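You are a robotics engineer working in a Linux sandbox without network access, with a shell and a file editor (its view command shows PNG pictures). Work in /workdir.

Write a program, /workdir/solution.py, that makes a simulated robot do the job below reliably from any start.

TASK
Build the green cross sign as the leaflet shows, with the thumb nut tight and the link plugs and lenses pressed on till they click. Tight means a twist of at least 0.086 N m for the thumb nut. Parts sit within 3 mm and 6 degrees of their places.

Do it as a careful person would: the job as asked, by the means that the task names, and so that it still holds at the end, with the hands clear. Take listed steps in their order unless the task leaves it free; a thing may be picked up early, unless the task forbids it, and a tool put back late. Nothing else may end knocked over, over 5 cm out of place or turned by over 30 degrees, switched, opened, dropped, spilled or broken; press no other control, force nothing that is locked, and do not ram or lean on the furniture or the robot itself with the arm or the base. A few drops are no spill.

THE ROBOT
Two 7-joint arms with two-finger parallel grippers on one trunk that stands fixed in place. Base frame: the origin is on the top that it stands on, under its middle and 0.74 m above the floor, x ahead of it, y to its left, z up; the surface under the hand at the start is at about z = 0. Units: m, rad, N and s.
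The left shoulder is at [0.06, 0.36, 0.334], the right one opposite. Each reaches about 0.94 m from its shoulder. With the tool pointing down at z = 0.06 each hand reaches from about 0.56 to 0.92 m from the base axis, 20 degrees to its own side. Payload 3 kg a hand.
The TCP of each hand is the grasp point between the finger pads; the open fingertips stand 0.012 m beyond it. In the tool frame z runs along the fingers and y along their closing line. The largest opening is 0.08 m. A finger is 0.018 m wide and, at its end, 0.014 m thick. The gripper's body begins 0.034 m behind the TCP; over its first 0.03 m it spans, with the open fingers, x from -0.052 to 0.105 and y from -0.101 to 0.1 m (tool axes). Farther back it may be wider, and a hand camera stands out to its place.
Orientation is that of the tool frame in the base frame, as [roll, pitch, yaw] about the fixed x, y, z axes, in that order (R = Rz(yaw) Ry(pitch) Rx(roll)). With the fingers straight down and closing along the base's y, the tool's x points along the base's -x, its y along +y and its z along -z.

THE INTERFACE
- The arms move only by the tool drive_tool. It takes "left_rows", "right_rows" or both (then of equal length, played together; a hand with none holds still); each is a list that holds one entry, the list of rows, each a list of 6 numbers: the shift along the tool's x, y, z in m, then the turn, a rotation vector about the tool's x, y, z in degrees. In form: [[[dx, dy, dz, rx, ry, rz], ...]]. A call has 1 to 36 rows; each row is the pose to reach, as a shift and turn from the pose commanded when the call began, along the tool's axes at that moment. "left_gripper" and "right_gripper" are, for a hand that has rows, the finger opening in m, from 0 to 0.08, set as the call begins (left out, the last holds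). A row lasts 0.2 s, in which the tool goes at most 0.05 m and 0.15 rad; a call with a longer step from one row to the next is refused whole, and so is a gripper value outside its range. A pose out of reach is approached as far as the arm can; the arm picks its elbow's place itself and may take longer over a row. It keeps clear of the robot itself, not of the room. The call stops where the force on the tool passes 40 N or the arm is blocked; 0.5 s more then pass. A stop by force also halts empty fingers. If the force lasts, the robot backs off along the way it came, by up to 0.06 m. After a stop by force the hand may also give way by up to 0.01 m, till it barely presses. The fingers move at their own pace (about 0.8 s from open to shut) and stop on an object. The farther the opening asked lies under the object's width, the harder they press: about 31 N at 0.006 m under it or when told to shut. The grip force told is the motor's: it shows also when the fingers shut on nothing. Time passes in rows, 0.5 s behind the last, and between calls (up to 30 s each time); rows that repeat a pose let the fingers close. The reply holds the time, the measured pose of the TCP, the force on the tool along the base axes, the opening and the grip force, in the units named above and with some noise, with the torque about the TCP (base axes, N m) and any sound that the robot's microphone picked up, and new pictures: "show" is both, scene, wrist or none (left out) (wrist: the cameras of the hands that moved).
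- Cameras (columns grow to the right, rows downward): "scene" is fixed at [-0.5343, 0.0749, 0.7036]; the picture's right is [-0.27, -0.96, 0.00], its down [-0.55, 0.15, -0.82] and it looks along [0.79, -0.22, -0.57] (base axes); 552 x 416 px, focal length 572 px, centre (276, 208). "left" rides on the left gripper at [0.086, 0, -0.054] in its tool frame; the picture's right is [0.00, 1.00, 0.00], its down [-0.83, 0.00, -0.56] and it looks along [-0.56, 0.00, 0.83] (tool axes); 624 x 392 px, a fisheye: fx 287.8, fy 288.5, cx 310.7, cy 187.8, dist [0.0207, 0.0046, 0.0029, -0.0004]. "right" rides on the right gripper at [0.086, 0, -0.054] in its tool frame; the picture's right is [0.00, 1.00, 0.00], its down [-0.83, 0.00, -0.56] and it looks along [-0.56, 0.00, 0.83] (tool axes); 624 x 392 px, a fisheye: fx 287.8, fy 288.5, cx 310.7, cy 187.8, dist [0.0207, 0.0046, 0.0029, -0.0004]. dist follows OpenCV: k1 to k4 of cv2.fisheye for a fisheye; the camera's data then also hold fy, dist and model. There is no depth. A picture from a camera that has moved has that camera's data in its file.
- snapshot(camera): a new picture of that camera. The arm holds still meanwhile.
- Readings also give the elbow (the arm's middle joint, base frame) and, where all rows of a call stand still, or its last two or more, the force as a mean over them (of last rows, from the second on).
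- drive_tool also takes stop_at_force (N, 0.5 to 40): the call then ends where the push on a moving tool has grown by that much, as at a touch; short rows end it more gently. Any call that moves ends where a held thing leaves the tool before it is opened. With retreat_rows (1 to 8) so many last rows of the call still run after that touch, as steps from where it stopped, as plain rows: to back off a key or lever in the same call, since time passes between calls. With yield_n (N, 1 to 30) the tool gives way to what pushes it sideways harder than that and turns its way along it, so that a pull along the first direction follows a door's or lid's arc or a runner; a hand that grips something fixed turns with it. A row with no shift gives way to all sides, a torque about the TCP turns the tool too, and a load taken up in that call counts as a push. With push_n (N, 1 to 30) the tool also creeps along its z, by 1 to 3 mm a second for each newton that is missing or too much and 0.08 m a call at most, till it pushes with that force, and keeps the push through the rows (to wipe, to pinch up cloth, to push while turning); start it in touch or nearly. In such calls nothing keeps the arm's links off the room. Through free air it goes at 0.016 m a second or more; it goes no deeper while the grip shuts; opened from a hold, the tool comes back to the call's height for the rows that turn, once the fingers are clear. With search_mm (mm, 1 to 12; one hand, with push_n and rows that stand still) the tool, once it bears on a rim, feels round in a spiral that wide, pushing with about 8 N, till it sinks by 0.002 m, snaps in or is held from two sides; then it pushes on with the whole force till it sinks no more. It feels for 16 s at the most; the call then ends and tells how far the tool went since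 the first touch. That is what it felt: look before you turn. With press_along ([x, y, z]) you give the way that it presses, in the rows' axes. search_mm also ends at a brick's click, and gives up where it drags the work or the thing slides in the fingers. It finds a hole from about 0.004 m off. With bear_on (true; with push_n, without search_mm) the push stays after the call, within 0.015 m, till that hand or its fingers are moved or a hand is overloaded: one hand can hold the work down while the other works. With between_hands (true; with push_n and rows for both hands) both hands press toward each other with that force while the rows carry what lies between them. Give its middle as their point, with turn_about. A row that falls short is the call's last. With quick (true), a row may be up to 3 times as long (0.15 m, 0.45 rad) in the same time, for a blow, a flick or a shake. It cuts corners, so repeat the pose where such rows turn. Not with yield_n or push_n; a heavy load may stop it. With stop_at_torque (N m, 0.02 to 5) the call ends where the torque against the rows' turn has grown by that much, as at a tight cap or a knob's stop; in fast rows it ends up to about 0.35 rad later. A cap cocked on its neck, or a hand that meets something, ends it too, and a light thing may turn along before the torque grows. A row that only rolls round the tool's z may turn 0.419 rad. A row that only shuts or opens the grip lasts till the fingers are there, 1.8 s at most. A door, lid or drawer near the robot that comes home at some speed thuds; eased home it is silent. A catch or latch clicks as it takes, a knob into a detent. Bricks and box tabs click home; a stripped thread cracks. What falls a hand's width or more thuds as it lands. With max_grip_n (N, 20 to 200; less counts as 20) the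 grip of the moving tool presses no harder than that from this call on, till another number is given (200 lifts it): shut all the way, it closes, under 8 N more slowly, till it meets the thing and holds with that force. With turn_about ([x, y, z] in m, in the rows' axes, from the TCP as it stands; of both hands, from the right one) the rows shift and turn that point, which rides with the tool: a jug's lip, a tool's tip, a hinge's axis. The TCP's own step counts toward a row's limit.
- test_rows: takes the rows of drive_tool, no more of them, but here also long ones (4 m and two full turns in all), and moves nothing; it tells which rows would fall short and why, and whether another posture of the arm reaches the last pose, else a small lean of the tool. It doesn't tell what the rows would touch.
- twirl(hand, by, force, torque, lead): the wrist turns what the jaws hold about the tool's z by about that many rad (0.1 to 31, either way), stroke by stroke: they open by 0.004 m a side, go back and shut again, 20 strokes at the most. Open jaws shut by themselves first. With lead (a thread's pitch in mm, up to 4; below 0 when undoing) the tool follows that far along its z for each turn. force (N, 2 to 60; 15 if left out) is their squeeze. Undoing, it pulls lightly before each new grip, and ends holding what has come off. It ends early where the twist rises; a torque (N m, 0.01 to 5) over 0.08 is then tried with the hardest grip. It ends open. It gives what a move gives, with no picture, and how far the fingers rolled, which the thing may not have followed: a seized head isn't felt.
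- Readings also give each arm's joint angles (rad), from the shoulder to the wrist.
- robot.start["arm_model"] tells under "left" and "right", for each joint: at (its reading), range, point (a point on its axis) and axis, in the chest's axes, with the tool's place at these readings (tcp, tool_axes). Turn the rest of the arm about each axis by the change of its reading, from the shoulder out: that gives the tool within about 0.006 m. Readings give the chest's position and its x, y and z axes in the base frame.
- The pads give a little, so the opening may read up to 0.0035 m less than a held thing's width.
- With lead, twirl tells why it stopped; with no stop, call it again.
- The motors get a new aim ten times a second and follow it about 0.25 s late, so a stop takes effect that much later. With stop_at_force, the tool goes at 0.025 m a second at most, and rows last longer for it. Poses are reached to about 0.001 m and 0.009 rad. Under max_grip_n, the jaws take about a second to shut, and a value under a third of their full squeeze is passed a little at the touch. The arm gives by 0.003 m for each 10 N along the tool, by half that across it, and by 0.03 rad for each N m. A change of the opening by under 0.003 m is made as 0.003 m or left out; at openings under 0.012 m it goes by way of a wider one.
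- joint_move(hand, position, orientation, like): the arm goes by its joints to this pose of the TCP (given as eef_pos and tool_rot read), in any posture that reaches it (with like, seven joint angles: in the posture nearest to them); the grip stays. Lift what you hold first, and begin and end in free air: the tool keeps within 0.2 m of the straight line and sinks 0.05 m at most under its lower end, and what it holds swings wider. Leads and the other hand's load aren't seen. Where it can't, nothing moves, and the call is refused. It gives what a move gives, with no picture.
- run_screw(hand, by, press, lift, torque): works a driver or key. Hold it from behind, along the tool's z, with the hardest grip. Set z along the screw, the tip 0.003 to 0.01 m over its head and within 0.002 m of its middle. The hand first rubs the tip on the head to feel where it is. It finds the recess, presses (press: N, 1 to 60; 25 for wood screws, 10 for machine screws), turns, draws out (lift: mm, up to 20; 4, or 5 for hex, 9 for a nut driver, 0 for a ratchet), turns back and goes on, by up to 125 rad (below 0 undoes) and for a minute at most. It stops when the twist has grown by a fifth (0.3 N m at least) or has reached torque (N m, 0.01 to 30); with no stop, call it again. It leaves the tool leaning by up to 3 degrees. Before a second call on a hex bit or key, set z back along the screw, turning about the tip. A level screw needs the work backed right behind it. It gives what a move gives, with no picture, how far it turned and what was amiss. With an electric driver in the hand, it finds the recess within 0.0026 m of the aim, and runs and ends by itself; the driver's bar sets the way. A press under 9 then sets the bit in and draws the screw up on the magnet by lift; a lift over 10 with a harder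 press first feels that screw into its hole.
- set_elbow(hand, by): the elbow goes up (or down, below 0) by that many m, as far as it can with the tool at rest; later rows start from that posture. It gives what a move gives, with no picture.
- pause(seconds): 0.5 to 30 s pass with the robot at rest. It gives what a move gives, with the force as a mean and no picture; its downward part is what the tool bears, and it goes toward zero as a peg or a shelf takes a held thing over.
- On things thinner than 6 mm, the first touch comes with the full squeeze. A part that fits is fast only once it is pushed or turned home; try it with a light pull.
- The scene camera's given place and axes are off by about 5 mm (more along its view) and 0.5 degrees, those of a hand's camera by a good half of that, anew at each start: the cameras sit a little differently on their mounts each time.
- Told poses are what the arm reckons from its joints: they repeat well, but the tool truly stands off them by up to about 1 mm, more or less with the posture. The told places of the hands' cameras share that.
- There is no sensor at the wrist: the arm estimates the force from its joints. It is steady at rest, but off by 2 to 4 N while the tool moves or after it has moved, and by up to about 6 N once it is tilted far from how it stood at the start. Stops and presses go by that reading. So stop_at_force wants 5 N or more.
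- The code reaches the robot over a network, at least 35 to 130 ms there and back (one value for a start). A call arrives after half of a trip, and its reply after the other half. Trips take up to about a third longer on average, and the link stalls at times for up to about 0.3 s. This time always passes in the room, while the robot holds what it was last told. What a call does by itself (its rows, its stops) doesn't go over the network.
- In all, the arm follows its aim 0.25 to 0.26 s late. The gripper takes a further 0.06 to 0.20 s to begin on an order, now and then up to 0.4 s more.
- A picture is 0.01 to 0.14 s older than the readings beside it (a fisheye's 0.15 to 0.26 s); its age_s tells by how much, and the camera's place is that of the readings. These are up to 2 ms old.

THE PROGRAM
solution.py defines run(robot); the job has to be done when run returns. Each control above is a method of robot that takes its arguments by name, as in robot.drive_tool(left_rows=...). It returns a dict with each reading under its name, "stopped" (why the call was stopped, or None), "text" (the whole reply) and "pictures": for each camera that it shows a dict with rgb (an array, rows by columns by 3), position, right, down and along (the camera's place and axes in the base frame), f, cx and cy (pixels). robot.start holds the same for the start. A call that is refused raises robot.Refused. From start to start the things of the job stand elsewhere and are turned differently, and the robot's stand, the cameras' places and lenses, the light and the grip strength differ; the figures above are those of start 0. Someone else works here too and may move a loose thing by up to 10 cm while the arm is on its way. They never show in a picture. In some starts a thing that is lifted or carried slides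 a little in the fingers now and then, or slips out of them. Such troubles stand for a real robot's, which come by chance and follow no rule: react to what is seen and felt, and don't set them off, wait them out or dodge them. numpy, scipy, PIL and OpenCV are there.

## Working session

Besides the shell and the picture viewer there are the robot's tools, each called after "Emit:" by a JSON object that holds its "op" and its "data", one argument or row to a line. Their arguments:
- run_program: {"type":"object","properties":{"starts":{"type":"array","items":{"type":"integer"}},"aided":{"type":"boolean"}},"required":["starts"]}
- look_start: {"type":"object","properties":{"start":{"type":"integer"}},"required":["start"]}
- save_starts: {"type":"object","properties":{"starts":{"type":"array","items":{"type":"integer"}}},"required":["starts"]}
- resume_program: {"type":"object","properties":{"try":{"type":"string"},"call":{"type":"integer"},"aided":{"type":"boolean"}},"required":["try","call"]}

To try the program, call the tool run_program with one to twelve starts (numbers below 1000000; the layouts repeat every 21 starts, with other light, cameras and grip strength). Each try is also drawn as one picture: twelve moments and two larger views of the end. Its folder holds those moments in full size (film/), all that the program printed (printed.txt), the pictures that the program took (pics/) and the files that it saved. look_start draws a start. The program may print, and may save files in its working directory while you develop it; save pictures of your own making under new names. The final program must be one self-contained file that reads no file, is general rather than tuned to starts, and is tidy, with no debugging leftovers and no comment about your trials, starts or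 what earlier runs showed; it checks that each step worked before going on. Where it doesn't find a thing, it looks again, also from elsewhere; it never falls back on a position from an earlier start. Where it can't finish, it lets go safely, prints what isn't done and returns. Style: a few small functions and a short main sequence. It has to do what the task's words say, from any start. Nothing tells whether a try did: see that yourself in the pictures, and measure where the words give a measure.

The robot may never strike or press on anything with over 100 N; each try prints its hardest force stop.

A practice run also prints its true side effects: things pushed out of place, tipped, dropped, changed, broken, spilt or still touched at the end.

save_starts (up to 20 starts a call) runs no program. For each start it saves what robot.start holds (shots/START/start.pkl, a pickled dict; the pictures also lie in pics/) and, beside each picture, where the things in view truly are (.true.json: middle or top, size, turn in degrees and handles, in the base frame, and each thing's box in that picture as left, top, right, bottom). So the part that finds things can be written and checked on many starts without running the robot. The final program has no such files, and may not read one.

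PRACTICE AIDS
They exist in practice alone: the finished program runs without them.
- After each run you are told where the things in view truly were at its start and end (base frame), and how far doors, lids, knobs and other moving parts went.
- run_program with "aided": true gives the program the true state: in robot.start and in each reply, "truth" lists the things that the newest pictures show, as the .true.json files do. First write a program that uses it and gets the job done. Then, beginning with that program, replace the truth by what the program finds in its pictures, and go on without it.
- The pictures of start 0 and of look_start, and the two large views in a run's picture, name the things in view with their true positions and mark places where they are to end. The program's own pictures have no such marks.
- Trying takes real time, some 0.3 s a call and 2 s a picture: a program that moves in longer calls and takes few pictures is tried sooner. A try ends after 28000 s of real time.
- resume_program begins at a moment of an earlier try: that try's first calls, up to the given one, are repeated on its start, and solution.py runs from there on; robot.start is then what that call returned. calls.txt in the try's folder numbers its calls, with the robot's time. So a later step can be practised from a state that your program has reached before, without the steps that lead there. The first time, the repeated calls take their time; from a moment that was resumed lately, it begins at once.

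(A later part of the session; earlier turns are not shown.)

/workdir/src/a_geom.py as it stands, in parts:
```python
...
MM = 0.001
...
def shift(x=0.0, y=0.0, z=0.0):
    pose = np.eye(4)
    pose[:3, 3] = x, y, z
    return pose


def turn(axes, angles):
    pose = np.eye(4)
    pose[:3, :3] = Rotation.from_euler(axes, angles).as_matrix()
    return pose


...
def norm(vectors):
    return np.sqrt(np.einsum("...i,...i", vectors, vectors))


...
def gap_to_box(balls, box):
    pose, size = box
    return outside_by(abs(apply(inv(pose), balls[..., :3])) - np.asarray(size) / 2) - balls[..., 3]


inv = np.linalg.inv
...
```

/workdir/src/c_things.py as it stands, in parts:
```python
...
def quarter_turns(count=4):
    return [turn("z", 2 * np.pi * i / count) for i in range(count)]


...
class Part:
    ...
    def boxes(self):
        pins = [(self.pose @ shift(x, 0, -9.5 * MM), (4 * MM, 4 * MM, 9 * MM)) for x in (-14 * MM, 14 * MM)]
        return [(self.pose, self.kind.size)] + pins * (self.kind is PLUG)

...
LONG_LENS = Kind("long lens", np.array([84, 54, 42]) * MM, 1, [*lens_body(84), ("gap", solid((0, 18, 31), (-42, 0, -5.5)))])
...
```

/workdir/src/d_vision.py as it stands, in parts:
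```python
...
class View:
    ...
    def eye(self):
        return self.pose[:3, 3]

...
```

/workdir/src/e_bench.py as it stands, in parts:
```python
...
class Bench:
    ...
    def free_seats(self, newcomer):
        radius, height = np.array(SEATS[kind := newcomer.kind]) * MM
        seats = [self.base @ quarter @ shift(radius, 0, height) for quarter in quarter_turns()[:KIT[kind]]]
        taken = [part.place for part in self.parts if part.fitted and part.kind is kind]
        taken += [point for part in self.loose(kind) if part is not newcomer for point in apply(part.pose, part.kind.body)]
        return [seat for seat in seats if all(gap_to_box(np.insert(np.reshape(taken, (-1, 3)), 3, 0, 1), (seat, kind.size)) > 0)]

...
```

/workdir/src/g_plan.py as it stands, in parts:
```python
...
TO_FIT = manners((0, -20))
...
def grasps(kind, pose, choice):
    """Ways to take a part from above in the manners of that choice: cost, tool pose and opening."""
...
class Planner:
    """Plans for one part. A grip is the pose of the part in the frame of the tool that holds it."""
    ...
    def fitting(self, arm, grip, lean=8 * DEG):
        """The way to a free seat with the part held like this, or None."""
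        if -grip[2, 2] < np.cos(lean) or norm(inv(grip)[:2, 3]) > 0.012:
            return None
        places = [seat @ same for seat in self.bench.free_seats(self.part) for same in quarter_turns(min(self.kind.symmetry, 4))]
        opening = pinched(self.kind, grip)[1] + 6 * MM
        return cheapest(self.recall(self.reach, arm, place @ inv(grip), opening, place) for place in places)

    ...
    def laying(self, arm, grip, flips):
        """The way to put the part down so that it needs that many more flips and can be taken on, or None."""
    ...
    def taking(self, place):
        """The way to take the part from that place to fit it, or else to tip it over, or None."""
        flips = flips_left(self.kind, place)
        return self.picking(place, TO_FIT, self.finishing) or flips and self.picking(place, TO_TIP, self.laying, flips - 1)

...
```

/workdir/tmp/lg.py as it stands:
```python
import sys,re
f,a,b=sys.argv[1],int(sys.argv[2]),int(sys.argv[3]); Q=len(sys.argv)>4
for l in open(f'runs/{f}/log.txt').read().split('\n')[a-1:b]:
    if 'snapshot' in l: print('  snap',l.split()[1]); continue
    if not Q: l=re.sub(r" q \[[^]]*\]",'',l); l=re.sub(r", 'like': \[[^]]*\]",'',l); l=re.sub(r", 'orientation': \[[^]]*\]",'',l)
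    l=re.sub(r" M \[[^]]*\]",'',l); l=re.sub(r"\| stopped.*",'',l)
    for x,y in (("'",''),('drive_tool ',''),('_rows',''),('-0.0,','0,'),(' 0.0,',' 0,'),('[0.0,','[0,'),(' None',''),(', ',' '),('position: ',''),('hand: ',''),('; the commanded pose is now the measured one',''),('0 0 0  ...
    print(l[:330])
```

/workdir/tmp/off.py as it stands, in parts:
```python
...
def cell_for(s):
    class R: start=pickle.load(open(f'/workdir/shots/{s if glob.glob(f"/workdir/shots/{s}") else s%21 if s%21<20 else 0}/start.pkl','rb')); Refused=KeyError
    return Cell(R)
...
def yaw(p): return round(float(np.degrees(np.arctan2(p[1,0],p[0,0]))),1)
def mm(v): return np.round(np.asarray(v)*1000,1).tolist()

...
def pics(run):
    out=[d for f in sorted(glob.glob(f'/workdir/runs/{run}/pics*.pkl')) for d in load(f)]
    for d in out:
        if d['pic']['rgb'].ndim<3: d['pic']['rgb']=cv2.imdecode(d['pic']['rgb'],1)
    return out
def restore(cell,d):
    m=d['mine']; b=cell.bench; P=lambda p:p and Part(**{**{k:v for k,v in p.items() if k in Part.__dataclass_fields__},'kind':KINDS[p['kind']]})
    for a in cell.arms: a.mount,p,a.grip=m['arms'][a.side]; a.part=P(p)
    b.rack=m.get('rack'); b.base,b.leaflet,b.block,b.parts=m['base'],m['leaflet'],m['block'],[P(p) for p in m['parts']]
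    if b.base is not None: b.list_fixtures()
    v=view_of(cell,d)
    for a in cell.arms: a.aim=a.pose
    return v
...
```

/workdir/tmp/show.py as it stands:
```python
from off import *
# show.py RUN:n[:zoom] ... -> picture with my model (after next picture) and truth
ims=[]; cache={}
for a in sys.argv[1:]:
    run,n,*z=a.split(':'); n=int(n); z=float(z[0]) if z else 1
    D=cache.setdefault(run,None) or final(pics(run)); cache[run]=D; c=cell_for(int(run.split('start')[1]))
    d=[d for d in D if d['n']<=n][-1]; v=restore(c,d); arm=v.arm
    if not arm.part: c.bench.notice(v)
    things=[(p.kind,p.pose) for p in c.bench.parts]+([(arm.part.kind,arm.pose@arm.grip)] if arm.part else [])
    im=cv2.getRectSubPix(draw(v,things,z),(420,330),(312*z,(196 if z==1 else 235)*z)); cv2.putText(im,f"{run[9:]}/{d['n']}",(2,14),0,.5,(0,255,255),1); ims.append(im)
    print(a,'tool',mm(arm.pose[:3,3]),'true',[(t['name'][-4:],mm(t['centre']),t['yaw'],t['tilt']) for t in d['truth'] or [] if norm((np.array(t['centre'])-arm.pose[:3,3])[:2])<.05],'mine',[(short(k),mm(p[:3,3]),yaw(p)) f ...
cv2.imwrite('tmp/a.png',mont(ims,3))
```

Emit:
{"op": "run_program", "data": {
  "starts": [105,106,107,108,110,111,112,113,116,123],
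  "aided": true
}}

```text
start 105: the program ran to its end; ended at 1492 s after 784 calls; force stops 0; side effects: none; picture: runs/041_start105/film.png
truly, at the start (base frame, m): driver block middle [0.141, -0.142, 0.006], turned 80.0 degrees; light module middle [0.107, -0.244, 0.006], turned -65.0 degrees; light module middle [0.295, 0.095, 0.006], turned 48.0 degrees; light module middle [0.207, 0.0, 0.006], turned 128.0 degrees; light module middle [0.155, 0.189, 0.006], turned 154.0 degrees; thumb nut middle [0.049, -0.1, 0.007], turned 84.0 degrees; square lens middle [0.329, -0.402, 0.021], turned -121.0 degrees; link plug middle [0.258, -0.042, 0.006], turned -135.0 degrees; long lens middle [0.434, -0.349, 0.021], turned 48.0 degrees; link plug middle [0.193, -0.062, 0.006], turned -3.0 degrees; long lens middle [0.573, -0.344, 0.021], turned 46.0 degrees; link plug middle [0.314, 0.17, 0.006], turned 136.0 degrees; long lens middle [0.552, -0.22, 0.021], turned 31.0 degrees; link plug middle [0.282, 0.005, 0.006], turned -51.0 degrees; long lens middle [0.726, -0.233, 0.021], turned -141.0 degrees; sign leaflet middle [0.565, 0.005, 0.133], turned -44.0 degrees
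truly, at the end (base frame, m): light module middle [0.308, -0.222, 0.028], turned -135.0 degrees; square lens middle [0.358, -0.173, 0.038], turned 45.0 degrees; long lens middle [0.408, -0.222, 0.038], turned -45.0 degrees; long lens middle [0.308, -0.222, 0.038], turned -135.0 degrees; long lens middle [0.408, -0.123, 0.038], turned 45.0 degrees; long lens middle [0.308, -0.123, 0.038], turned 135.0 degrees

start 106: the program ran to its end; ended at 2448 s after 931 calls; force stops 0; side effects: none; picture: runs/041_start106/film.png
truly, at the start (base frame, m): driver block middle [0.325, 0.191, 0.006], turned 29.0 degrees; light module middle [0.212, -0.037, 0.006], turned -33.0 degrees; light module middle [0.262, 0.007, 0.006], turned 138.0 degrees; light module middle [0.294, 0.075, 0.006], turned -13.0 degrees; light module middle [0.111, 0.17, 0.006], turned 53.0 degrees; thumb nut middle [0.36, 0.03, 0.007], turned -100.0 degrees; square lens middle [0.373, -0.433, 0.021], turned 155.0 degrees; link plug middle [0.099, 0.095, 0.006], turned 42.0 degrees; long lens middle [0.436, -0.489, 0.021], turned -138.0 degrees; link plug middle [0.168, 0.071, 0.014], turned -47.0 degrees; long lens middle [0.485, -0.318, 0.021], turned -69.0 degrees; long lens middle [0.585, -0.233, 0.021], turned 44.0 degrees; link plug middle [0.099, -0.154, 0.006], turned 118.0 degrees; long lens middle [0.61, -0.328, 0.021], turned 48.0 degrees; side panel middle [0.61, -0.418, 0.046], turned -135.0 degrees; side panel middle [0.638, -0.446, 0.046], turned 45.0 degrees
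truly, at the end (base frame, m): light module middle [0.308, -0.222, 0.028], turned -135.0 degrees; square lens middle [0.358, -0.173, 0.038], turned -135.0 degrees; link plug middle [0.338, -0.193, 0.036], turned -135.0 degrees; long lens middle [0.308, -0.123, 0.038], turned 135.0 degrees; long lens middle [0.408, -0.123, 0.038], turned 46.0 degrees; long lens middle [0.408, -0.222, 0.038], turned -45.0 degrees; long lens middle [0.157, -0.239, 0.027], turned 122.0 degrees
Stopped because no long lens can be grasped where it lies. Not fitted: long lens (1).

start 107: the program ran to its end; ended at 1410 s after 755 calls; force stops 0; side effects: none; picture: runs/041_start107/film.png
truly, at the start (base frame, m): driver block middle [0.058, -0.177, 0.006], turned -152.0 degrees; light module middle [0.154, -0.079, 0.006], turned 47.0 degrees; light module middle [0.199, -0.272, 0.006], turned 79.0 degrees; light module middle [0.28, 0.04, 0.006], turned -43.0 degrees; light module middle [0.333, 0.054, 0.006], turned -52.0 degrees; thumb nut middle [0.236, -0.08, 0.007], turned -51.0 degrees; square lens middle [0.364, -0.509, 0.021], turned 47.0 degrees; link plug middle [0.132, -0.158, 0.006], turned 12.0 degrees; long lens middle [0.255, -0.359, 0.021], turned -166.0 degrees; link plug middle [0.18, -0.003, 0.006], turned 37.0 degrees; long lens middle [0.49, -0.399, 0.021], turned 12.0 degrees; link plug middle [0.297, 0.169, 0.006], turned -64.0 degrees; long lens middle [0.587, -0.31, 0.021], turned 59.0 degrees; link plug middle [0.239, -0.012, 0.006], turned -80.0 degrees; long lens middle [0.728, -0.235, 0.021], turned 11.0 degrees; sign leaflet middle [0.541, 0.032, 0.133], turned -45.0 degrees
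truly, at the end (base frame, m): light module middle [0.308, -0.222, 0.028], turned -135.0 degrees; square lens middle [0.358, -0.173, 0.038], turned 135.0 degrees; long lens middle [0.308, -0.123, 0.038], turned 135.0 degrees; long lens middle [0.408, -0.222, 0.038], turned -45.0 degrees; long lens middle [0.308, -0.222, 0.038], turned -135.0 degrees; long lens middle [0.408, -0.123, 0.038], turned 45.0 degrees

start 108: the program ran to its end; ended at 1637 s after 918 calls; force stops 0; side effects: none; picture: runs/041_start108/film.png
truly, at the start (base frame, m): driver block middle [0.228, -0.401, 0.006], turned 93.0 degrees; light module middle [0.203, -0.078, 0.006], turned -148.0 degrees; light module middle [0.256, -0.01, 0.006], turned -47.0 degrees; light module middle [0.236, 0.235, 0.006], turned -99.0 degrees; light module middle [0.318, 0.033, 0.006], turned 16.0 degrees; thumb nut middle [0.123, -0.1, 0.007], turned -19.0 degrees; square lens middle [0.401, -0.461, 0.021], turned -177.0 degrees; link plug middle [0.154, -0.189, 0.006], turned -135.0 degrees; long lens middle [0.468, -0.345, 0.021], turned 46.0 degrees; link plug middle [0.275, 0.081, 0.006], turned 111.0 degrees; long lens middle [0.578, -0.341, 0.021], turned 39.0 degrees; link plug middle [0.085, 0.131, 0.006], turned 94.0 degrees; long lens middle [0.546, -0.234, 0.021], turned 48.0 degrees; link plug middle [0.355, 0.229, 0.006], turned 138.0 degrees; long lens middle [0.657, -0.269, 0.021], turned -147.0 degrees; sign leaflet middle [0.551, 0.021, 0.133], turned -45.0 degrees
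truly, at the end (base frame, m): light module middle [0.308, -0.222, 0.028], turned -135.0 degrees; square lens middle [0.358, -0.173, 0.038], turned -45.0 degrees; long lens middle [0.408, -0.123, 0.038], turned 45.0 degrees; long lens middle [0.308, -0.222, 0.038], turned -135.0 degrees; long lens middle [0.308, -0.123, 0.038], turned 135.0 degrees; long lens middle [0.408, -0.222, 0.038], turned -45.0 degrees

start 110: the program ran to its end; ended at 1340 s after 720 calls; force stops 0; side effects: none; picture: runs/041_start110/film.png
truly, at the start (base frame, m): driver block middle [0.147, -0.13, 0.006], turned 90.0 degrees; light module middle [0.15, -0.241, 0.006], turned 103.0 degrees; light module middle [0.235, -0.014, 0.006], turned -39.0 degrees; light module middle [0.255, 0.048, 0.006], turned -68.0 degrees; light module middle [0.308, 0.074, 0.006], turned -45.0 degrees; thumb nut middle [0.044, -0.228, 0.007], turned 47.0 degrees; square lens middle [0.463, -0.345, 0.021], turned -131.0 degrees; link plug middle [0.111, 0.142, 0.006], turned -176.0 degrees; long lens middle [0.244, -0.335, 0.021], turned 153.0 degrees; link plug middle [0.096, 0.014, 0.006], turned -53.0 degrees; long lens middle [0.395, -0.428, 0.021], turned 49.0 degrees; link plug middle [0.193, -0.053, 0.006], turned 135.0 degrees; long lens middle [0.571, -0.244, 0.021], turned 58.0 degrees; link plug middle [0.325, 0.192, 0.006], turned 81.0 degrees; long lens middle [0.631, -0.303, 0.021], turned 45.0 degrees; sign leaflet middle [0.553, 0.009, 0.133], turned -45.0 degrees
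truly, at the end (base frame, m): light module middle [0.309, -0.222, 0.028], turned -135.0 degrees; square lens middle [0.358, -0.173, 0.038], turned -135.0 degrees; long lens middle [0.308, -0.222, 0.038], turned -135.0 degrees; link plug middle [0.338, -0.193, 0.036], turned 45.0 degrees; long lens middle [0.408, -0.222, 0.038], turned -45.0 degrees; long lens middle [0.408, -0.123, 0.038], turned 45.0 degrees; link plug middle [0.378, -0.152, 0.036], turned 45.0 degrees; long lens middle [0.308, -0.123, 0.038], turned 135.0 degrees

start 111: the program ran to its end; ended at 1550 s after 848 calls; force stops 0; side effects: none; picture: runs/041_start111/film.png
truly, at the start (base frame, m): driver block middle [0.045, 0.164, 0.006], turned 37.0 degrees; light module middle [0.176, -0.025, 0.006], turned -40.0 degrees; light module middle [0.159, -0.126, 0.006], turned -66.0 degrees; light module middle [0.258, 0.052, 0.006], turned -41.0 degrees; light module middle [0.242, 0.0, 0.006], turned 129.0 degrees; square lens middle [0.348, -0.499, 0.021], turned 46.0 degrees; link plug middle [0.234, -0.278, 0.006], turned 146.0 degrees; long lens middle [0.494, -0.347, 0.021], turned 88.0 degrees; link plug middle [0.293, 0.089, 0.006], turned -60.0 degrees; long lens middle [0.289, -0.367, 0.021], turned -176.0 degrees; link plug middle [0.095, -0.201, 0.006], turned 94.0 degrees; long lens middle [0.556, -0.238, 0.021], turned 11.0 degrees; link plug middle [0.335, 0.14, 0.006], turned -117.0 degrees; long lens middle [0.765, -0.26, 0.021], turned -150.0 degrees; sign leaflet middle [0.571, 0.01, 0.133], turned -45.0 degrees; side panel middle [0.61, -0.418, 0.046], turned -135.0 degrees
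truly, at the end (base frame, m): light module middle [0.308, -0.223, 0.028], turned -135.0 degrees; square lens middle [0.358, -0.173, 0.038], turned 135.0 degrees; long lens middle [0.408, -0.123, 0.038], turned 45.0 degrees; long lens middle [0.308, -0.222, 0.038], turned -135.0 degrees; long lens middle [0.308, -0.123, 0.038], turned 135.0 degrees; long lens middle [0.408, -0.222, 0.038], turned -45.0 degrees

start 112: the program ran to its end; ended at 1347 s after 737 calls; force stops 0; side effects: none; picture: runs/041_start112/film.png
truly, at the start (base frame, m): driver block middle [0.385, -0.397, 0.006], turned 40.0 degrees; light module middle [0.063, 0.144, 0.006], turned 122.0 degrees; light module middle [0.341, 0.208, 0.006], turned 107.0 degrees; light module middle [0.301, 0.139, 0.006], turned -179.0 degrees; light module middle [0.299, 0.017, 0.006], turned 37.0 degrees; thumb nut middle [0.258, -0.07, 0.007], turned -42.0 degrees; square lens middle [0.181, -0.242, 0.021], turned -24.0 degrees; link plug middle [0.188, -0.039, 0.006], turned 72.0 degrees; long lens middle [0.493, -0.314, 0.021], turned 19.0 degrees; link plug middle [0.148, -0.086, 0.006], turned 48.0 degrees; long lens middle [0.334, -0.518, 0.021], turned -47.0 degrees; link plug middle [0.426, -0.026, 0.006], turned -22.0 degrees; long lens middle [0.573, -0.241, 0.021], turned 49.0 degrees; link plug middle [0.473, -0.078, 0.006], turned 149.0 degrees; long lens middle [0.635, -0.293, 0.021], turned 32.0 degrees; sign leaflet middle [0.551, 0.021, 0.133], turned -45.0 degrees
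truly, at the end (base frame, m): light module middle [0.308, -0.223, 0.028], turned -136.0 degrees; square lens middle [0.358, -0.173, 0.038], turned 135.0 degrees; long lens middle [0.408, -0.123, 0.038], turned 45.0 degrees; long lens middle [0.308, -0.123, 0.038], turned 135.0 degrees; long lens middle [0.408, -0.222, 0.038], turned -45.0 degrees; long lens middle [0.308, -0.222, 0.038], turned -135.0 degrees

start 113: the program ran to its end; ended at 1627 s after 885 calls; force stops 0; side effects: none; picture: runs/041_start113/film.png
truly, at the start (base frame, m): driver block middle [0.084, -0.225, 0.006], turned -95.0 degrees; light module middle [0.173, -0.245, 0.006], turned 67.0 degrees; light module middle [0.208, 0.003, 0.006], turned -52.0 degrees; light module middle [0.275, 0.047, 0.006], turned 77.0 degrees; light module middle [0.268, 0.183, 0.006], turned 119.0 degrees; thumb nut middle [0.174, -0.031, 0.007], turned 157.0 degrees; square lens middle [0.282, -0.425, 0.021], turned 172.0 degrees; link plug middle [0.145, -0.152, 0.006], turned -159.0 degrees; long lens middle [0.495, -0.337, 0.021], turned 123.0 degrees; link plug middle [0.26, -0.055, 0.006], turned 26.0 degrees; long lens middle [0.378, -0.476, 0.021], turned -139.0 degrees; link plug middle [0.097, 0.125, 0.006], turned 94.0 degrees; long lens middle [0.57, -0.22, 0.021], turned 145.0 degrees; link plug middle [0.344, 0.027, 0.006], turned 57.0 degrees; long lens middle [0.615, -0.305, 0.021], turned 44.0 degrees; sign leaflet middle [0.561, 0.02, 0.133], turned -45.0 degrees
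truly, at the end (base frame, m): light module middle [0.308, -0.222, 0.028], turned -135.0 degrees; square lens middle [0.358, -0.173, 0.038], turned -45.0 degrees; long lens middle [0.408, -0.123, 0.038], turned 45.0 degrees; long lens middle [0.308, -0.123, 0.038], turned 135.0 degrees; long lens middle [0.408, -0.222, 0.038], turned -45.0 degrees; long lens middle [0.308, -0.222, 0.038], turned -135.0 degrees

start 116: the program ran to its end; ended at 1499 s after 834 calls; force stops 0; side effects: none; picture: runs/041_start116/film.png
truly, at the start (base frame, m): driver block middle [0.181, -0.118, 0.006], turned -141.0 degrees; light module middle [0.239, 0.206, 0.006], turned -55.0 degrees; light module middle [0.191, -0.265, 0.006], turned 68.0 degrees; light module middle [0.279, -0.014, 0.006], turned 28.0 degrees; light module middle [0.269, 0.055, 0.006], turned 51.0 degrees; thumb nut middle [0.145, -0.192, 0.007], turned 174.0 degrees; square lens middle [0.391, -0.491, 0.021], turned 148.0 degrees; link plug middle [0.287, 0.138, 0.006], turned 172.0 degrees; long lens middle [0.504, -0.298, 0.021], turned 58.0 degrees; link plug middle [0.425, -0.032, 0.006], turned -45.0 degrees; long lens middle [0.254, -0.344, 0.021], turned 24.0 degrees; link plug middle [0.183, -0.033, 0.006], turned 55.0 degrees; long lens middle [0.317, -0.438, 0.021], turned 42.0 degrees; link plug middle [0.099, 0.144, 0.006], turned -77.0 degrees; long lens middle [0.634, -0.256, 0.021], turned 44.0 degrees; sign leaflet middle [0.551, 0.021, 0.133], turned -45.0 degrees
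truly, at the end (base frame, m): light module middle [0.308, -0.223, 0.028], turned -135.0 degrees; square lens middle [0.358, -0.173, 0.038], turned -45.0 degrees; long lens middle [0.408, -0.123, 0.038], turned 45.0 degrees; long lens middle [0.308, -0.123, 0.038], turned 135.0 degrees; long lens middle [0.308, -0.222, 0.038], turned -135.0 degrees; long lens middle [0.408, -0.222, 0.038], turned -45.0 degrees

start 123: the program ran to its end; ended at 1417 s after 775 calls; force stops 0; side effects: none; picture: runs/041_start123/film.png
truly, at the start (base frame, m): driver block middle [0.189, -0.044, 0.006], turned 96.0 degrees; light module middle [0.068, -0.135, 0.006], turned -44.0 degrees; light module middle [0.387, -0.045, 0.006], turned -160.0 degrees; light module middle [0.52, 0.022, 0.006], turned -166.0 degrees; light module middle [0.47, -0.065, 0.006], turned -90.0 degrees; thumb nut middle [0.301, -0.131, 0.007], turned -84.0 degrees; square lens middle [0.335, -0.53, 0.021], turned -86.0 degrees; link plug middle [0.396, -0.117, 0.006], turned 67.0 degrees; long lens middle [0.24, -0.483, 0.021], turned -1.0 degrees; link plug middle [0.127, -0.238, 0.006], turned -23.0 degrees; long lens middle [0.136, -0.507, 0.021], turned 123.0 degrees; link plug middle [0.411, 0.117, 0.006], turned -8.0 degrees; long lens middle [0.431, -0.449, 0.021], turned 14.0 degrees; link plug middle [0.287, -0.037, 0.006], turned -79.0 degrees; long lens middle [0.427, -0.547, 0.021], turned 180.0 degrees; sign leaflet middle [0.601, -0.259, 0.133], turned -88.0 degrees
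truly, at the end (base frame, m): light module middle [0.331, -0.346, 0.028], turned -90.0 degrees; square lens middle [0.331, -0.275, 0.038], turned 90.0 degrees; long lens middle [0.261, -0.275, 0.038], turned -180.0 degrees; long lens middle [0.331, -0.345, 0.038], turned -90.0 degrees; long lens middle [0.402, -0.275, 0.038], turned 0.0 degrees; long lens middle [0.331, -0.204, 0.038], turned 90.0 degrees
```

```bash
cd /workdir; python3 tmp/lg.py 041_start106 828 925 | grep -v "joint_move.*F \[.*\] w [0-9. ]*$\|still 1\]} \|snap" | sed -E 's/ F \[[^]]*\]//' | cut -c1-250; grep -o "cpu[0-9.]*" runs/041_start106/log.txt | tr -d cpu | sort -n | tail -25 | tr '\n' ' '
```

```text
>> grip long lens [-0.6 0 0.4 0 0.5 -0.0] [0.81 0.0]
# 712 1281.8 joint_move {left [0.308 -0.223 0.14]} -> [0.2351 -0.1643 0.1293] w 0.0022 0.0 stopped (left hand): the held thing left the tool stopped (left hand): the held thing left the tool cpu0.3
# 713 1282.7 {left: [still 1] left_gripper: 0.012} -> [0.2342 -0.1643 0.1287] w 0.0122 0.1  
>> SETBACK a long lens slipped out of the fingers
# 714 1285.1 joint_move {left [0.192 -0.164 0.17]} -> [0.1912 -0.1639 0.1695] w 0.0122 0.1  cpu0.1
# 717 1290.7 joint_move {left [0.315 -0.138 0.289]} -> [0.3152 -0.1377 0.289] w 0.0122 0.0  cpu0.2
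# 721 1297.6 joint_move {left [0.277 -0.164 0.17]} -> [0.2766 -0.1643 0.1697] w 0.0122 0.0  cpu0.2
# 724 1301.5 joint_move {left [0.234 -0.122 0.17]} -> [0.2337 -0.1216 0.1702] w 0.0122 0.1  cpu0.2
>> found long lens [0.2177 -0.1568 0.0378] [0.0061 1.0 0.0024] 0.7109 9.9971 True
# 727 1316.4 {left: [still 1] left_gripper: 0.056} -> [0.2338 -0.1216 0.1701] w 0.056 0.1  cpu13.0
# 728 1320.5 joint_move {left [0.234 -0.177 0.124]} -> [0.2346 -0.1774 0.1237] w 0.056 0.0  cpu0.2
>> seen long lens [0.5 0 0.2 0 0 -0.0] 0.6078 9.9971
# 731 1324.6 {left: [-0.0004 -0.0002 0.0552 0.0173 -0.0016 0.0429 12] stop_at_force: 7} -> [0.2189 -0.1577 0.0745] w 0.056 0.0  cpu0.3
# 732 1325.5 {left: [0.0027 0 0.0054 0 0 0 2] stop_at_force: 7} -> [0.2187 -0.1579 0.068] w 0.056 0.0  
# 733 1327.0 {left: [still 1] left_gripper: 0.0} -> [0.2187 -0.158 0.0681] w 0.041 38.5  
# 734 1327.7 {left: [-0.0027 0 -0.0054 0 0 0 1]} -> [0.2188 -0.1576 0.0742] w 0.041 38.7  
# 735 1329.0 {left: [0 0 -0.055 0 0 0 4]} -> [0.2343 -0.1765 0.1243] w 0.041 39.3  
>> grip long lens [23.5 -0.2 55.2 -0.3 -179.4 -0.5] [0.46 0.0]
# 738 1366.4 {left: [0.0319 0.0002 0.0644 0 0 0 36] stop_at_force: 7} -> [0.2341 -0.1768 0.0684] w 0.041 38.9 stopped in row 30 (left hand): the force on the tool changed by as much as was asked; the commanded pose now lies on the rows line as far al
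# 739 1367.3 {left: [still 1] left_gripper: 0.051} -> [0.2341 -0.1768 0.0683] w 0.0512 0.0  
# 740 1368.5 {left: [-0.0247 -0.0002 -0.0496 0.2311 0.0662 -0.0306 3]} -> [0.2347 -0.1765 0.1235] w 0.0512 0.0  
>> SETBACK there is no good place for the long lens
# 741 1372.8 joint_move {left [0.375 -0.103 0.28]} -> [0.3749 -0.103 0.281] w 0.0512 0.0  cpu0.2
# 745 1380.4 joint_move {left [0.218 -0.16 0.244]} -> [0.2181 -0.1604 0.2441] w 0.0512 0.0  cpu0.2
# 749 1388.1 joint_move {left [0.277 -0.177 0.17]} -> [0.2771 -0.1766 0.1701] w 0.0512 0.0  cpu0.2
# 752 1392.0 joint_move {left [0.234 -0.134 0.17]} -> [0.2346 -0.1344 0.1701] w 0.0512 0.0  cpu0.2
>> found long lens [0.2333 -0.1756 0.0379] [0.0024 -1.0 0.0028] 0.6762 7.5775 True
# 755 1424.3 {left: [still 1] left_gripper: 0.0} -> [0.2345 -0.1344 0.1699] w 0.0 30.2  cpu826.9
# 756 1427.3 joint_move {left [0.233 -0.176 0.179]} -> [0.2331 -0.1757 0.1791] w 0.0 30.5  cpu0.1
# 757 1435.0 {left: [0 0 0.0715 0 0 0 36] stop_at_force: 6} -> [0.2333 -0.1754 0.1079] w 0.0 30.2  
# 758 1439.1 {left: [0 0 0.0358 0 0 0 18] stop_at_force: 6} -> [0.2337 -0.1758 0.0785] w 0.0 30.3 stopped in row 18 (left hand): the force on the tool changed by as much as was asked; the commanded pose now lies on the rows line as far along as the t
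# 759 1442.0 {left: [0.0133 -0.0324 -0.0001 0 0 0 12] push_n: 6} -> [0.2201 -0.2079 0.0782] w 0.0 30.6  
# 760 1443.6 {left: [-0.0001 0.0001 -0.0711 0 0 0 5]} -> [0.2204 -0.208 0.1471] w 0.0 30.2  
# 761 1444.9 {left: [-0.0129 0.0325 -0.0321 0 0 0 4]} -> [0.2332 -0.1752 0.1784] w 0.0 30.4  
>> SETBACK no long lens can be grasped where it lies
# 762 1446.1 joint_move {left [0.191 -0.176 0.17]} -> [0.1903 -0.1759 0.17] w 0.0 29.5  cpu0.1
# 765 1450.6 joint_move {left [0.251 -0.16 0.243]} -> [0.2509 -0.1594 0.2432] w 0.0 30.3  cpu0.2
# 769 1458.7 joint_move {left [0.276 -0.176 0.17]} -> [0.2762 -0.1753 0.17] w 0.0 30.8  cpu0.2
# 772 1462.5 joint_move {left [0.233 -0.133 0.17]} -> [0.2332 -0.1335 0.1705] w 0.0 30.8  cpu0.2
>> found long lens [0.2208 -0.2055 0.0375] [-0.0038 1.0 0.0084] 0.7369 3.3366 True
# 775 1494.0 {left: [still 1] left_gripper: 0.0} -> [0.2333 -0.1334 0.1704] w 0.0 30.2  cpu714.8
# 776 1497.0 joint_move {left [0.221 -0.206 0.179]} -> [0.2207 -0.2056 0.1789] w 0.0 30.3  cpu0.1
# 777 1504.8 {left: [0 0 0.0718 0 0 0 36] stop_at_force: 6} -> [0.2205 -0.2058 0.1075] w 0.0 29.9  
# 778 1508.8 {left: [0 0 0.0359 0 0 0 18] stop_at_force: 6} -> [0.2206 -0.2059 0.0783] w 0.0 30.1 stopped in row 17 (left hand): the force on the tool changed by as much as was asked; the commanded pose now lies on the rows line as far along as the t
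# 779 1511.9 {left: [0.0323 -0.0135 0.0001 0 0 0 12] push_n: 6} -> [0.1899 -0.2197 0.0773] w 0.0 30.5  
# 780 1512.6 {left: [-0.0001 -0.0001 -0.072 0 0 0 5]} -> [0.1888 -0.2194 0.0789] w 0.0 29.9 left hand out of reach approached as far as the arm can: row 1 (row 1: the arm would meet the other arm; short by 0.011 m and 0.0 rad) 
# 781 1513.4 {left: [-0.001 -0.0003 -0.0704 0.0573 -0.1719 0.0002 5]} -> [0.1888 -0.2194 0.0788] w 0.0 30.2 left hand out of reach approached as far as the arm can: row 1 (row 1: the arm would meet the other arm; short by 0.014 m and 0.0 rad) 
>> SETBACK the left hand did not get to [ 0.19 -0.22  0.15]
# 782 1544.1 {left: [still 1] left_gripper: 0.0} -> [0.1888 -0.2194 0.0788] w 0.0 29.9  cpu760.1
# 783 1545.3 joint_move {left [0.221 -0.206 0.179]} -> [0.2209 -0.2053 0.1787] w 0.0 30.1  cpu0.1
# 784 1553.1 {left: [0 0 0.0718 0 0 0 36] stop_at_force: 6} -> [0.2209 -0.2051 0.1074] w 0.0 30.3  
# 785 1557.3 {left: [0 0 0.0359 0 0 0 18] stop_at_force: 6} -> [0.2214 -0.2055 0.0717] w 0.0 29.7  
# 786 1560.2 {left: [0.0323 -0.0134 0 0 0 0 12] push_n: 6} -> [0.1882 -0.2189 0.0529] w 0.0 30.2  
# 787 1561.4 {left: [0.0001 -0.0001 -0.0964 0 0 0 7]} -> [0.1883 -0.2189 0.0781] w 0.0 30.6 left hand out of reach approached as far as the arm can: row 3 (row 3: the arm would meet the other arm; short by 0.016 m and 0.0 rad) 
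# 788 1562.1 {left: [0.0002 0 -0.0712 0 0 0 5]} -> [0.1883 -0.2188 0.0779] w 0.0 30.0 left hand out of reach approached as far as the arm can: row 1 (row 1: the arm would meet the other arm; short by 0.014 m and 0.0 rad) 
>> SETBACK the left hand did not get to [ 0.19 -0.22  0.15]
# 789 1592.9 {left: [still 1] left_gripper: 0.0} -> [0.1883 -0.2188 0.0779] w 0.0 29.8  cpu756.0
# 790 1595.8 joint_move {left [0.361 -0.163 0.246]} -> [0.3607 -0.1619 0.2465] w 0.0 30.3  cpu0.2
# 792 1608.6 {left: [0 0 0.0718 0 0 0 36] stop_at_force: 6} -> [0.2213 -0.2058 0.1075] w 0.0 30.2  
# 793 1612.7 {left: [0 0 0.0359 0 0 0 18] stop_at_force: 6} -> [0.2209 -0.205 0.0715] w 0.0 30.2  
# 794 1615.7 {left: [0.0134 0.0323 0 0 0 0 12] push_n: 6} -> [0.1887 -0.2184 0.0508] w 0.0 30.0  
# 795 1616.6 {left: [-0.0002 -0.0002 -0.0985 0 0 0 7]} -> [0.1883 -0.2186 0.0753] w 0.0 30.0 left hand out of reach approached as far as the arm can: row 2 (row 2: the arm would meet the other arm; short by 0.004 m and 0.0 rad) 
# 796 1617.4 {left: [-0.0003 -0.0007 -0.074 -0.1146 0 0 5]} -> [0.1883 -0.2186 0.0751] w 0.0 30.4 left hand out of reach approached as far as the arm can: row 1 (row 1: the arm would meet the other arm; short by 0.015 m and 0.0 rad) 
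>> SETBACK the left hand did not get to [ 0.19 -0.22  0.15]
35.0 326.4 332.0 332.6 335.9 336.1 337.1 339.9 340.7 343.9 345.5 348.5 714.8 727.7 756.0 757.9 760.1 760.6 765.0 785.1 826.9 829.1 830.3 836.2 927.8 
```

```bash
cd /workdir; cat > tmp/x.py <<'EOF'
from off import *
D=pics('041_start106'); c=cell_for(106); last=None
for d in D:
    if d['n']>700:
        s=[(p['kind'][:4],mm(p['pose'][:3,3]),yaw(p['pose']),round(float(p['match']),2),p['tumbled']) for p in d['mine']['parts'] if not p['fitted']]
        if s!=last: print(d['n'],d['tag'][-2:],s)
        last=s
        if d['n']>800: break
EOF
OMP_NUM_THREADS=1 python3 tmp/x.py;  OMP_NUM_THREADS=1 python3 tmp/show.py 041_start106:730 041_start106:737 041_start106:751 >/dev/null
```

```text
704 ['pick_up', 'find_again'] [('long', [149.6, -77.0, 21.0], -0.0, 0.86, False)]
711 ['pick_up', 'check_grip'] []
730 ['pick_up', 'find_again'] [('long', [217.7, -156.8, 37.8], 130.0, 0.71, True)]
737 ['pick_up', 'check_grip'] [('long', [180.6, -113.8, 21.0], -49.5, 0.67, False)]
```

View /workdir/tmp/a.png

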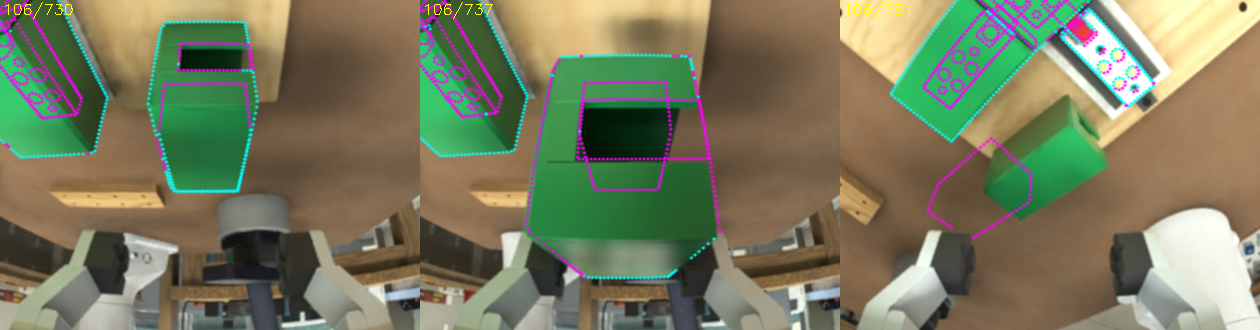

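```bash
cd /workdir; cat > tmp/x.py <<'EOF'
from off import *
D=pics('041_start106'); c=cell_for(106)
d=[d for d in D if d['n']==737][0]; restore(c,d); a=c.left
for ghost in 1,0:
  if not ghost: c.bench.parts=[p for p in c.bench.parts if p.fitted]
  for flip in 0,1:
    P=Planner(c,a.part,0); t=time.time(); w=P.laying(a,a.grip@turn('z',np.pi*flip),0)
    print(ghost,flip,w and (mm(w.path[-1][:3,3]),w.cost),round(time.time()-t,1),[mm(s[:2,3]) for s,_ in P.stages],len(c.bench.free_seats(a.part)))
EOF
OMP_NUM_THREADS=1 timeout 500 python3 tmp/x.py; grep -n ">> SETB\|>> seen\|>> laid" runs/041_start106/log.txt | sed -n '18,30p' | cut -c1-100
```

```text
1 0 None 0.0 [[206.2, -324.5], [510.2, -324.6], [149.6, -268.0], [453.6, -381.1], [566.8, -268.0], [262.7, -381.1]] 1
1 1 None 0.0 [[206.2, -324.5], [510.2, -324.6], [149.6, -268.0], [453.6, -381.1], [566.8, -268.0], [262.7, -381.1]] 1
0 0 None 0.0 [[206.2, -324.5], [510.2, -324.6], [149.6, -268.0], [566.8, -268.0], [149.6, -77.0], [262.7, -381.1]] 1
0 1 None 0.0 [[206.2, -324.5], [510.2, -324.6], [149.6, -268.0], [566.8, -268.0], [149.6, -77.0], [262.7, -381.1]] 1
518:>> seen link plug [-0.6, -0.0, -1.8, 0.0, -0.1, -0.0] 0.7761 32.8
582:>> seen link plug [0.3, 0.0, -0.7, -0.0, 0.0, -0.0] 0.8231 45.4
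598:>> laid 0.0005 0
614:>> seen link plug [-0.4, -0.0, 0.4, 0.0, -0.3, -0.0] 0.7959 56.6
676:>> seen square lens [0.5, -0.4, 0.0, 0.0, 0.0, 0.1] 0.6407 0.0
703:>> seen long lens [1.0, -0.5, 0.0, -0.0, 0.0, -0.3] 0.8503 34.8
730:>> seen long lens [0.6, -0.0, -0.0, -0.0, 0.0, -0.1] 0.8354 25.6
759:>> seen long lens [-0.7, -0.1, -0.0, -0.0, -0.0, -0.0] 0.7966 9.5
790:>> seen long lens [-0.4, 0.1, 0.0, -0.0, -0.0, -0.0] 0.8586 62.3
807:>> laid 0.0008 0
821:>> seen long lens [0.9, 0.2, -0.0, -0.0, -0.0, 0.3] 0.8269 69.2
832:>> SETBACK a long lens slipped out of the fingers
851:>> seen long lens [0.5, -0.0, 0.2, -0.0, -0.0, -0.0] 0.6078 9.9971
```

```bash
cd /workdir; cat > tmp/x.py <<'EOF'
from off import *
D=pics('041_start106'); c=cell_for(106)
d=[d for d in D if d['n']==737][0]; restore(c,d); a=c.left
for ghost in 1,0:
  if not ghost: c.bench.parts=[p for p in c.bench.parts if p.fitted]
  for flip in 0,1:
    P=Planner(c,a.part,0); t=time.time(); w=P.laying(a,a.grip@turn('z',np.pi*flip),1)
    print(ghost,flip,w and (mm(w.path[-1][:3,3]),w.cost),round(time.time()-t,1))
seat=c.bench.free_seats(a.part)[0]; print(mm(seat[:3,3]))
for cost,tool,op in grasps(LONG_LENS,np.eye(4),TO_FIT):
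    if cost==0: print([(arm.side,(w:=P.fitting(arm,inv(tool))) and round(w.cost,1)) for arm in c.arms])
spots = [(0.088, 0.088, 6 * MM)] + [(0.215, side, -6 * MM) for side in (0, -0.08, 0.08)]
for s in [c.bench.base @ q @ shift(*spot) for spot in spots for q in quarter_turns()]:
    print(mm(s[:3,3]),[(w:=P.taking(s@e@shift(z=.021))) and round(w.cost) for e in quarter_turns(8)],round(min(gap_to_box(np.r_[s[:3,3],norm(LONG_LENS.size)/2][None],b)[0] for b in c.bench.boxes()[1:]),3))
EOF
OMP_NUM_THREADS=1 timeout 500 python3 tmp/x.py | sed 's/None/-/g'
```

```text
1 0 - 41.9
1 1 - 40.7
0 0 ([262.8, -350.9, 43.8], np.float64(6.4555752486552205)) 4.2
0 1 ([262.8, -350.9, 43.8], np.float64(6.465368774718065)) 4.1
[308.4, -222.4, 38.0]
[('left', np.float64(0.5)), ('right', -)]
[('left', np.float64(0.2)), ('right', -)]
[358.2, -48.1, 12.0] [1, 1, 1, 1, 1, 1, 1, 1] 0.003
[233.8, -172.5, 12.0] [1, 1, 1, 1, 1, 1, 0, 1] 0.003
[358.2, -297.0, 12.0] [1, 1, 1, 1, 1, 1, 1, 1] 0.003
[482.7, -172.6, 12.0] [0, 0, 0, 0, 0, 1, 0, 1] 0.003
[510.3, -20.5, 0.0] [0, 0, 0, 0, 0, 0, 0, 0] -0.028
[206.2, -20.5, -0.0] [2, 1, 1, 2, 2, 2, 2, 2] 0.013
[206.2, -324.5, -0.0] [0, 0, 0, 0, 0, 0, 0, 0] 0.031
[510.2, -324.6, 0.0] [0, 0, 0, 0, 0, 0, 0, 0] 0.031
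[566.8, -77.1, 0.0] [0, 0, 0, 0, 0, 0, 0, 0] -0.028
[262.8, 36.1, -0.0] [2, 2, 2, 2, 2, 2, 2, 2] 0.011
[149.6, -268.0, -0.0] [0, 0, 0, 0, 0, 0, 0, 0] 0.044
[453.6, -381.1, 0.0] [0, 0, 0, 0, 0, 0, 0, 0] 0.044
[453.7, 36.0, 0.0] [0, 0, 0, 0, 0, 0, 0, 0] -0.028
[149.6, -77.0, -0.0] [1, 1, 0, 2, 1, 1, 0, 2] 0.039
[262.7, -381.1, 0.0] [0, 0, 0, 0, 0, 0, 0, 0] 0.044
[566.8, -268.0, 0.0] [0, 0, 0, 0, 0, 0, 0, 0] 0.044
```

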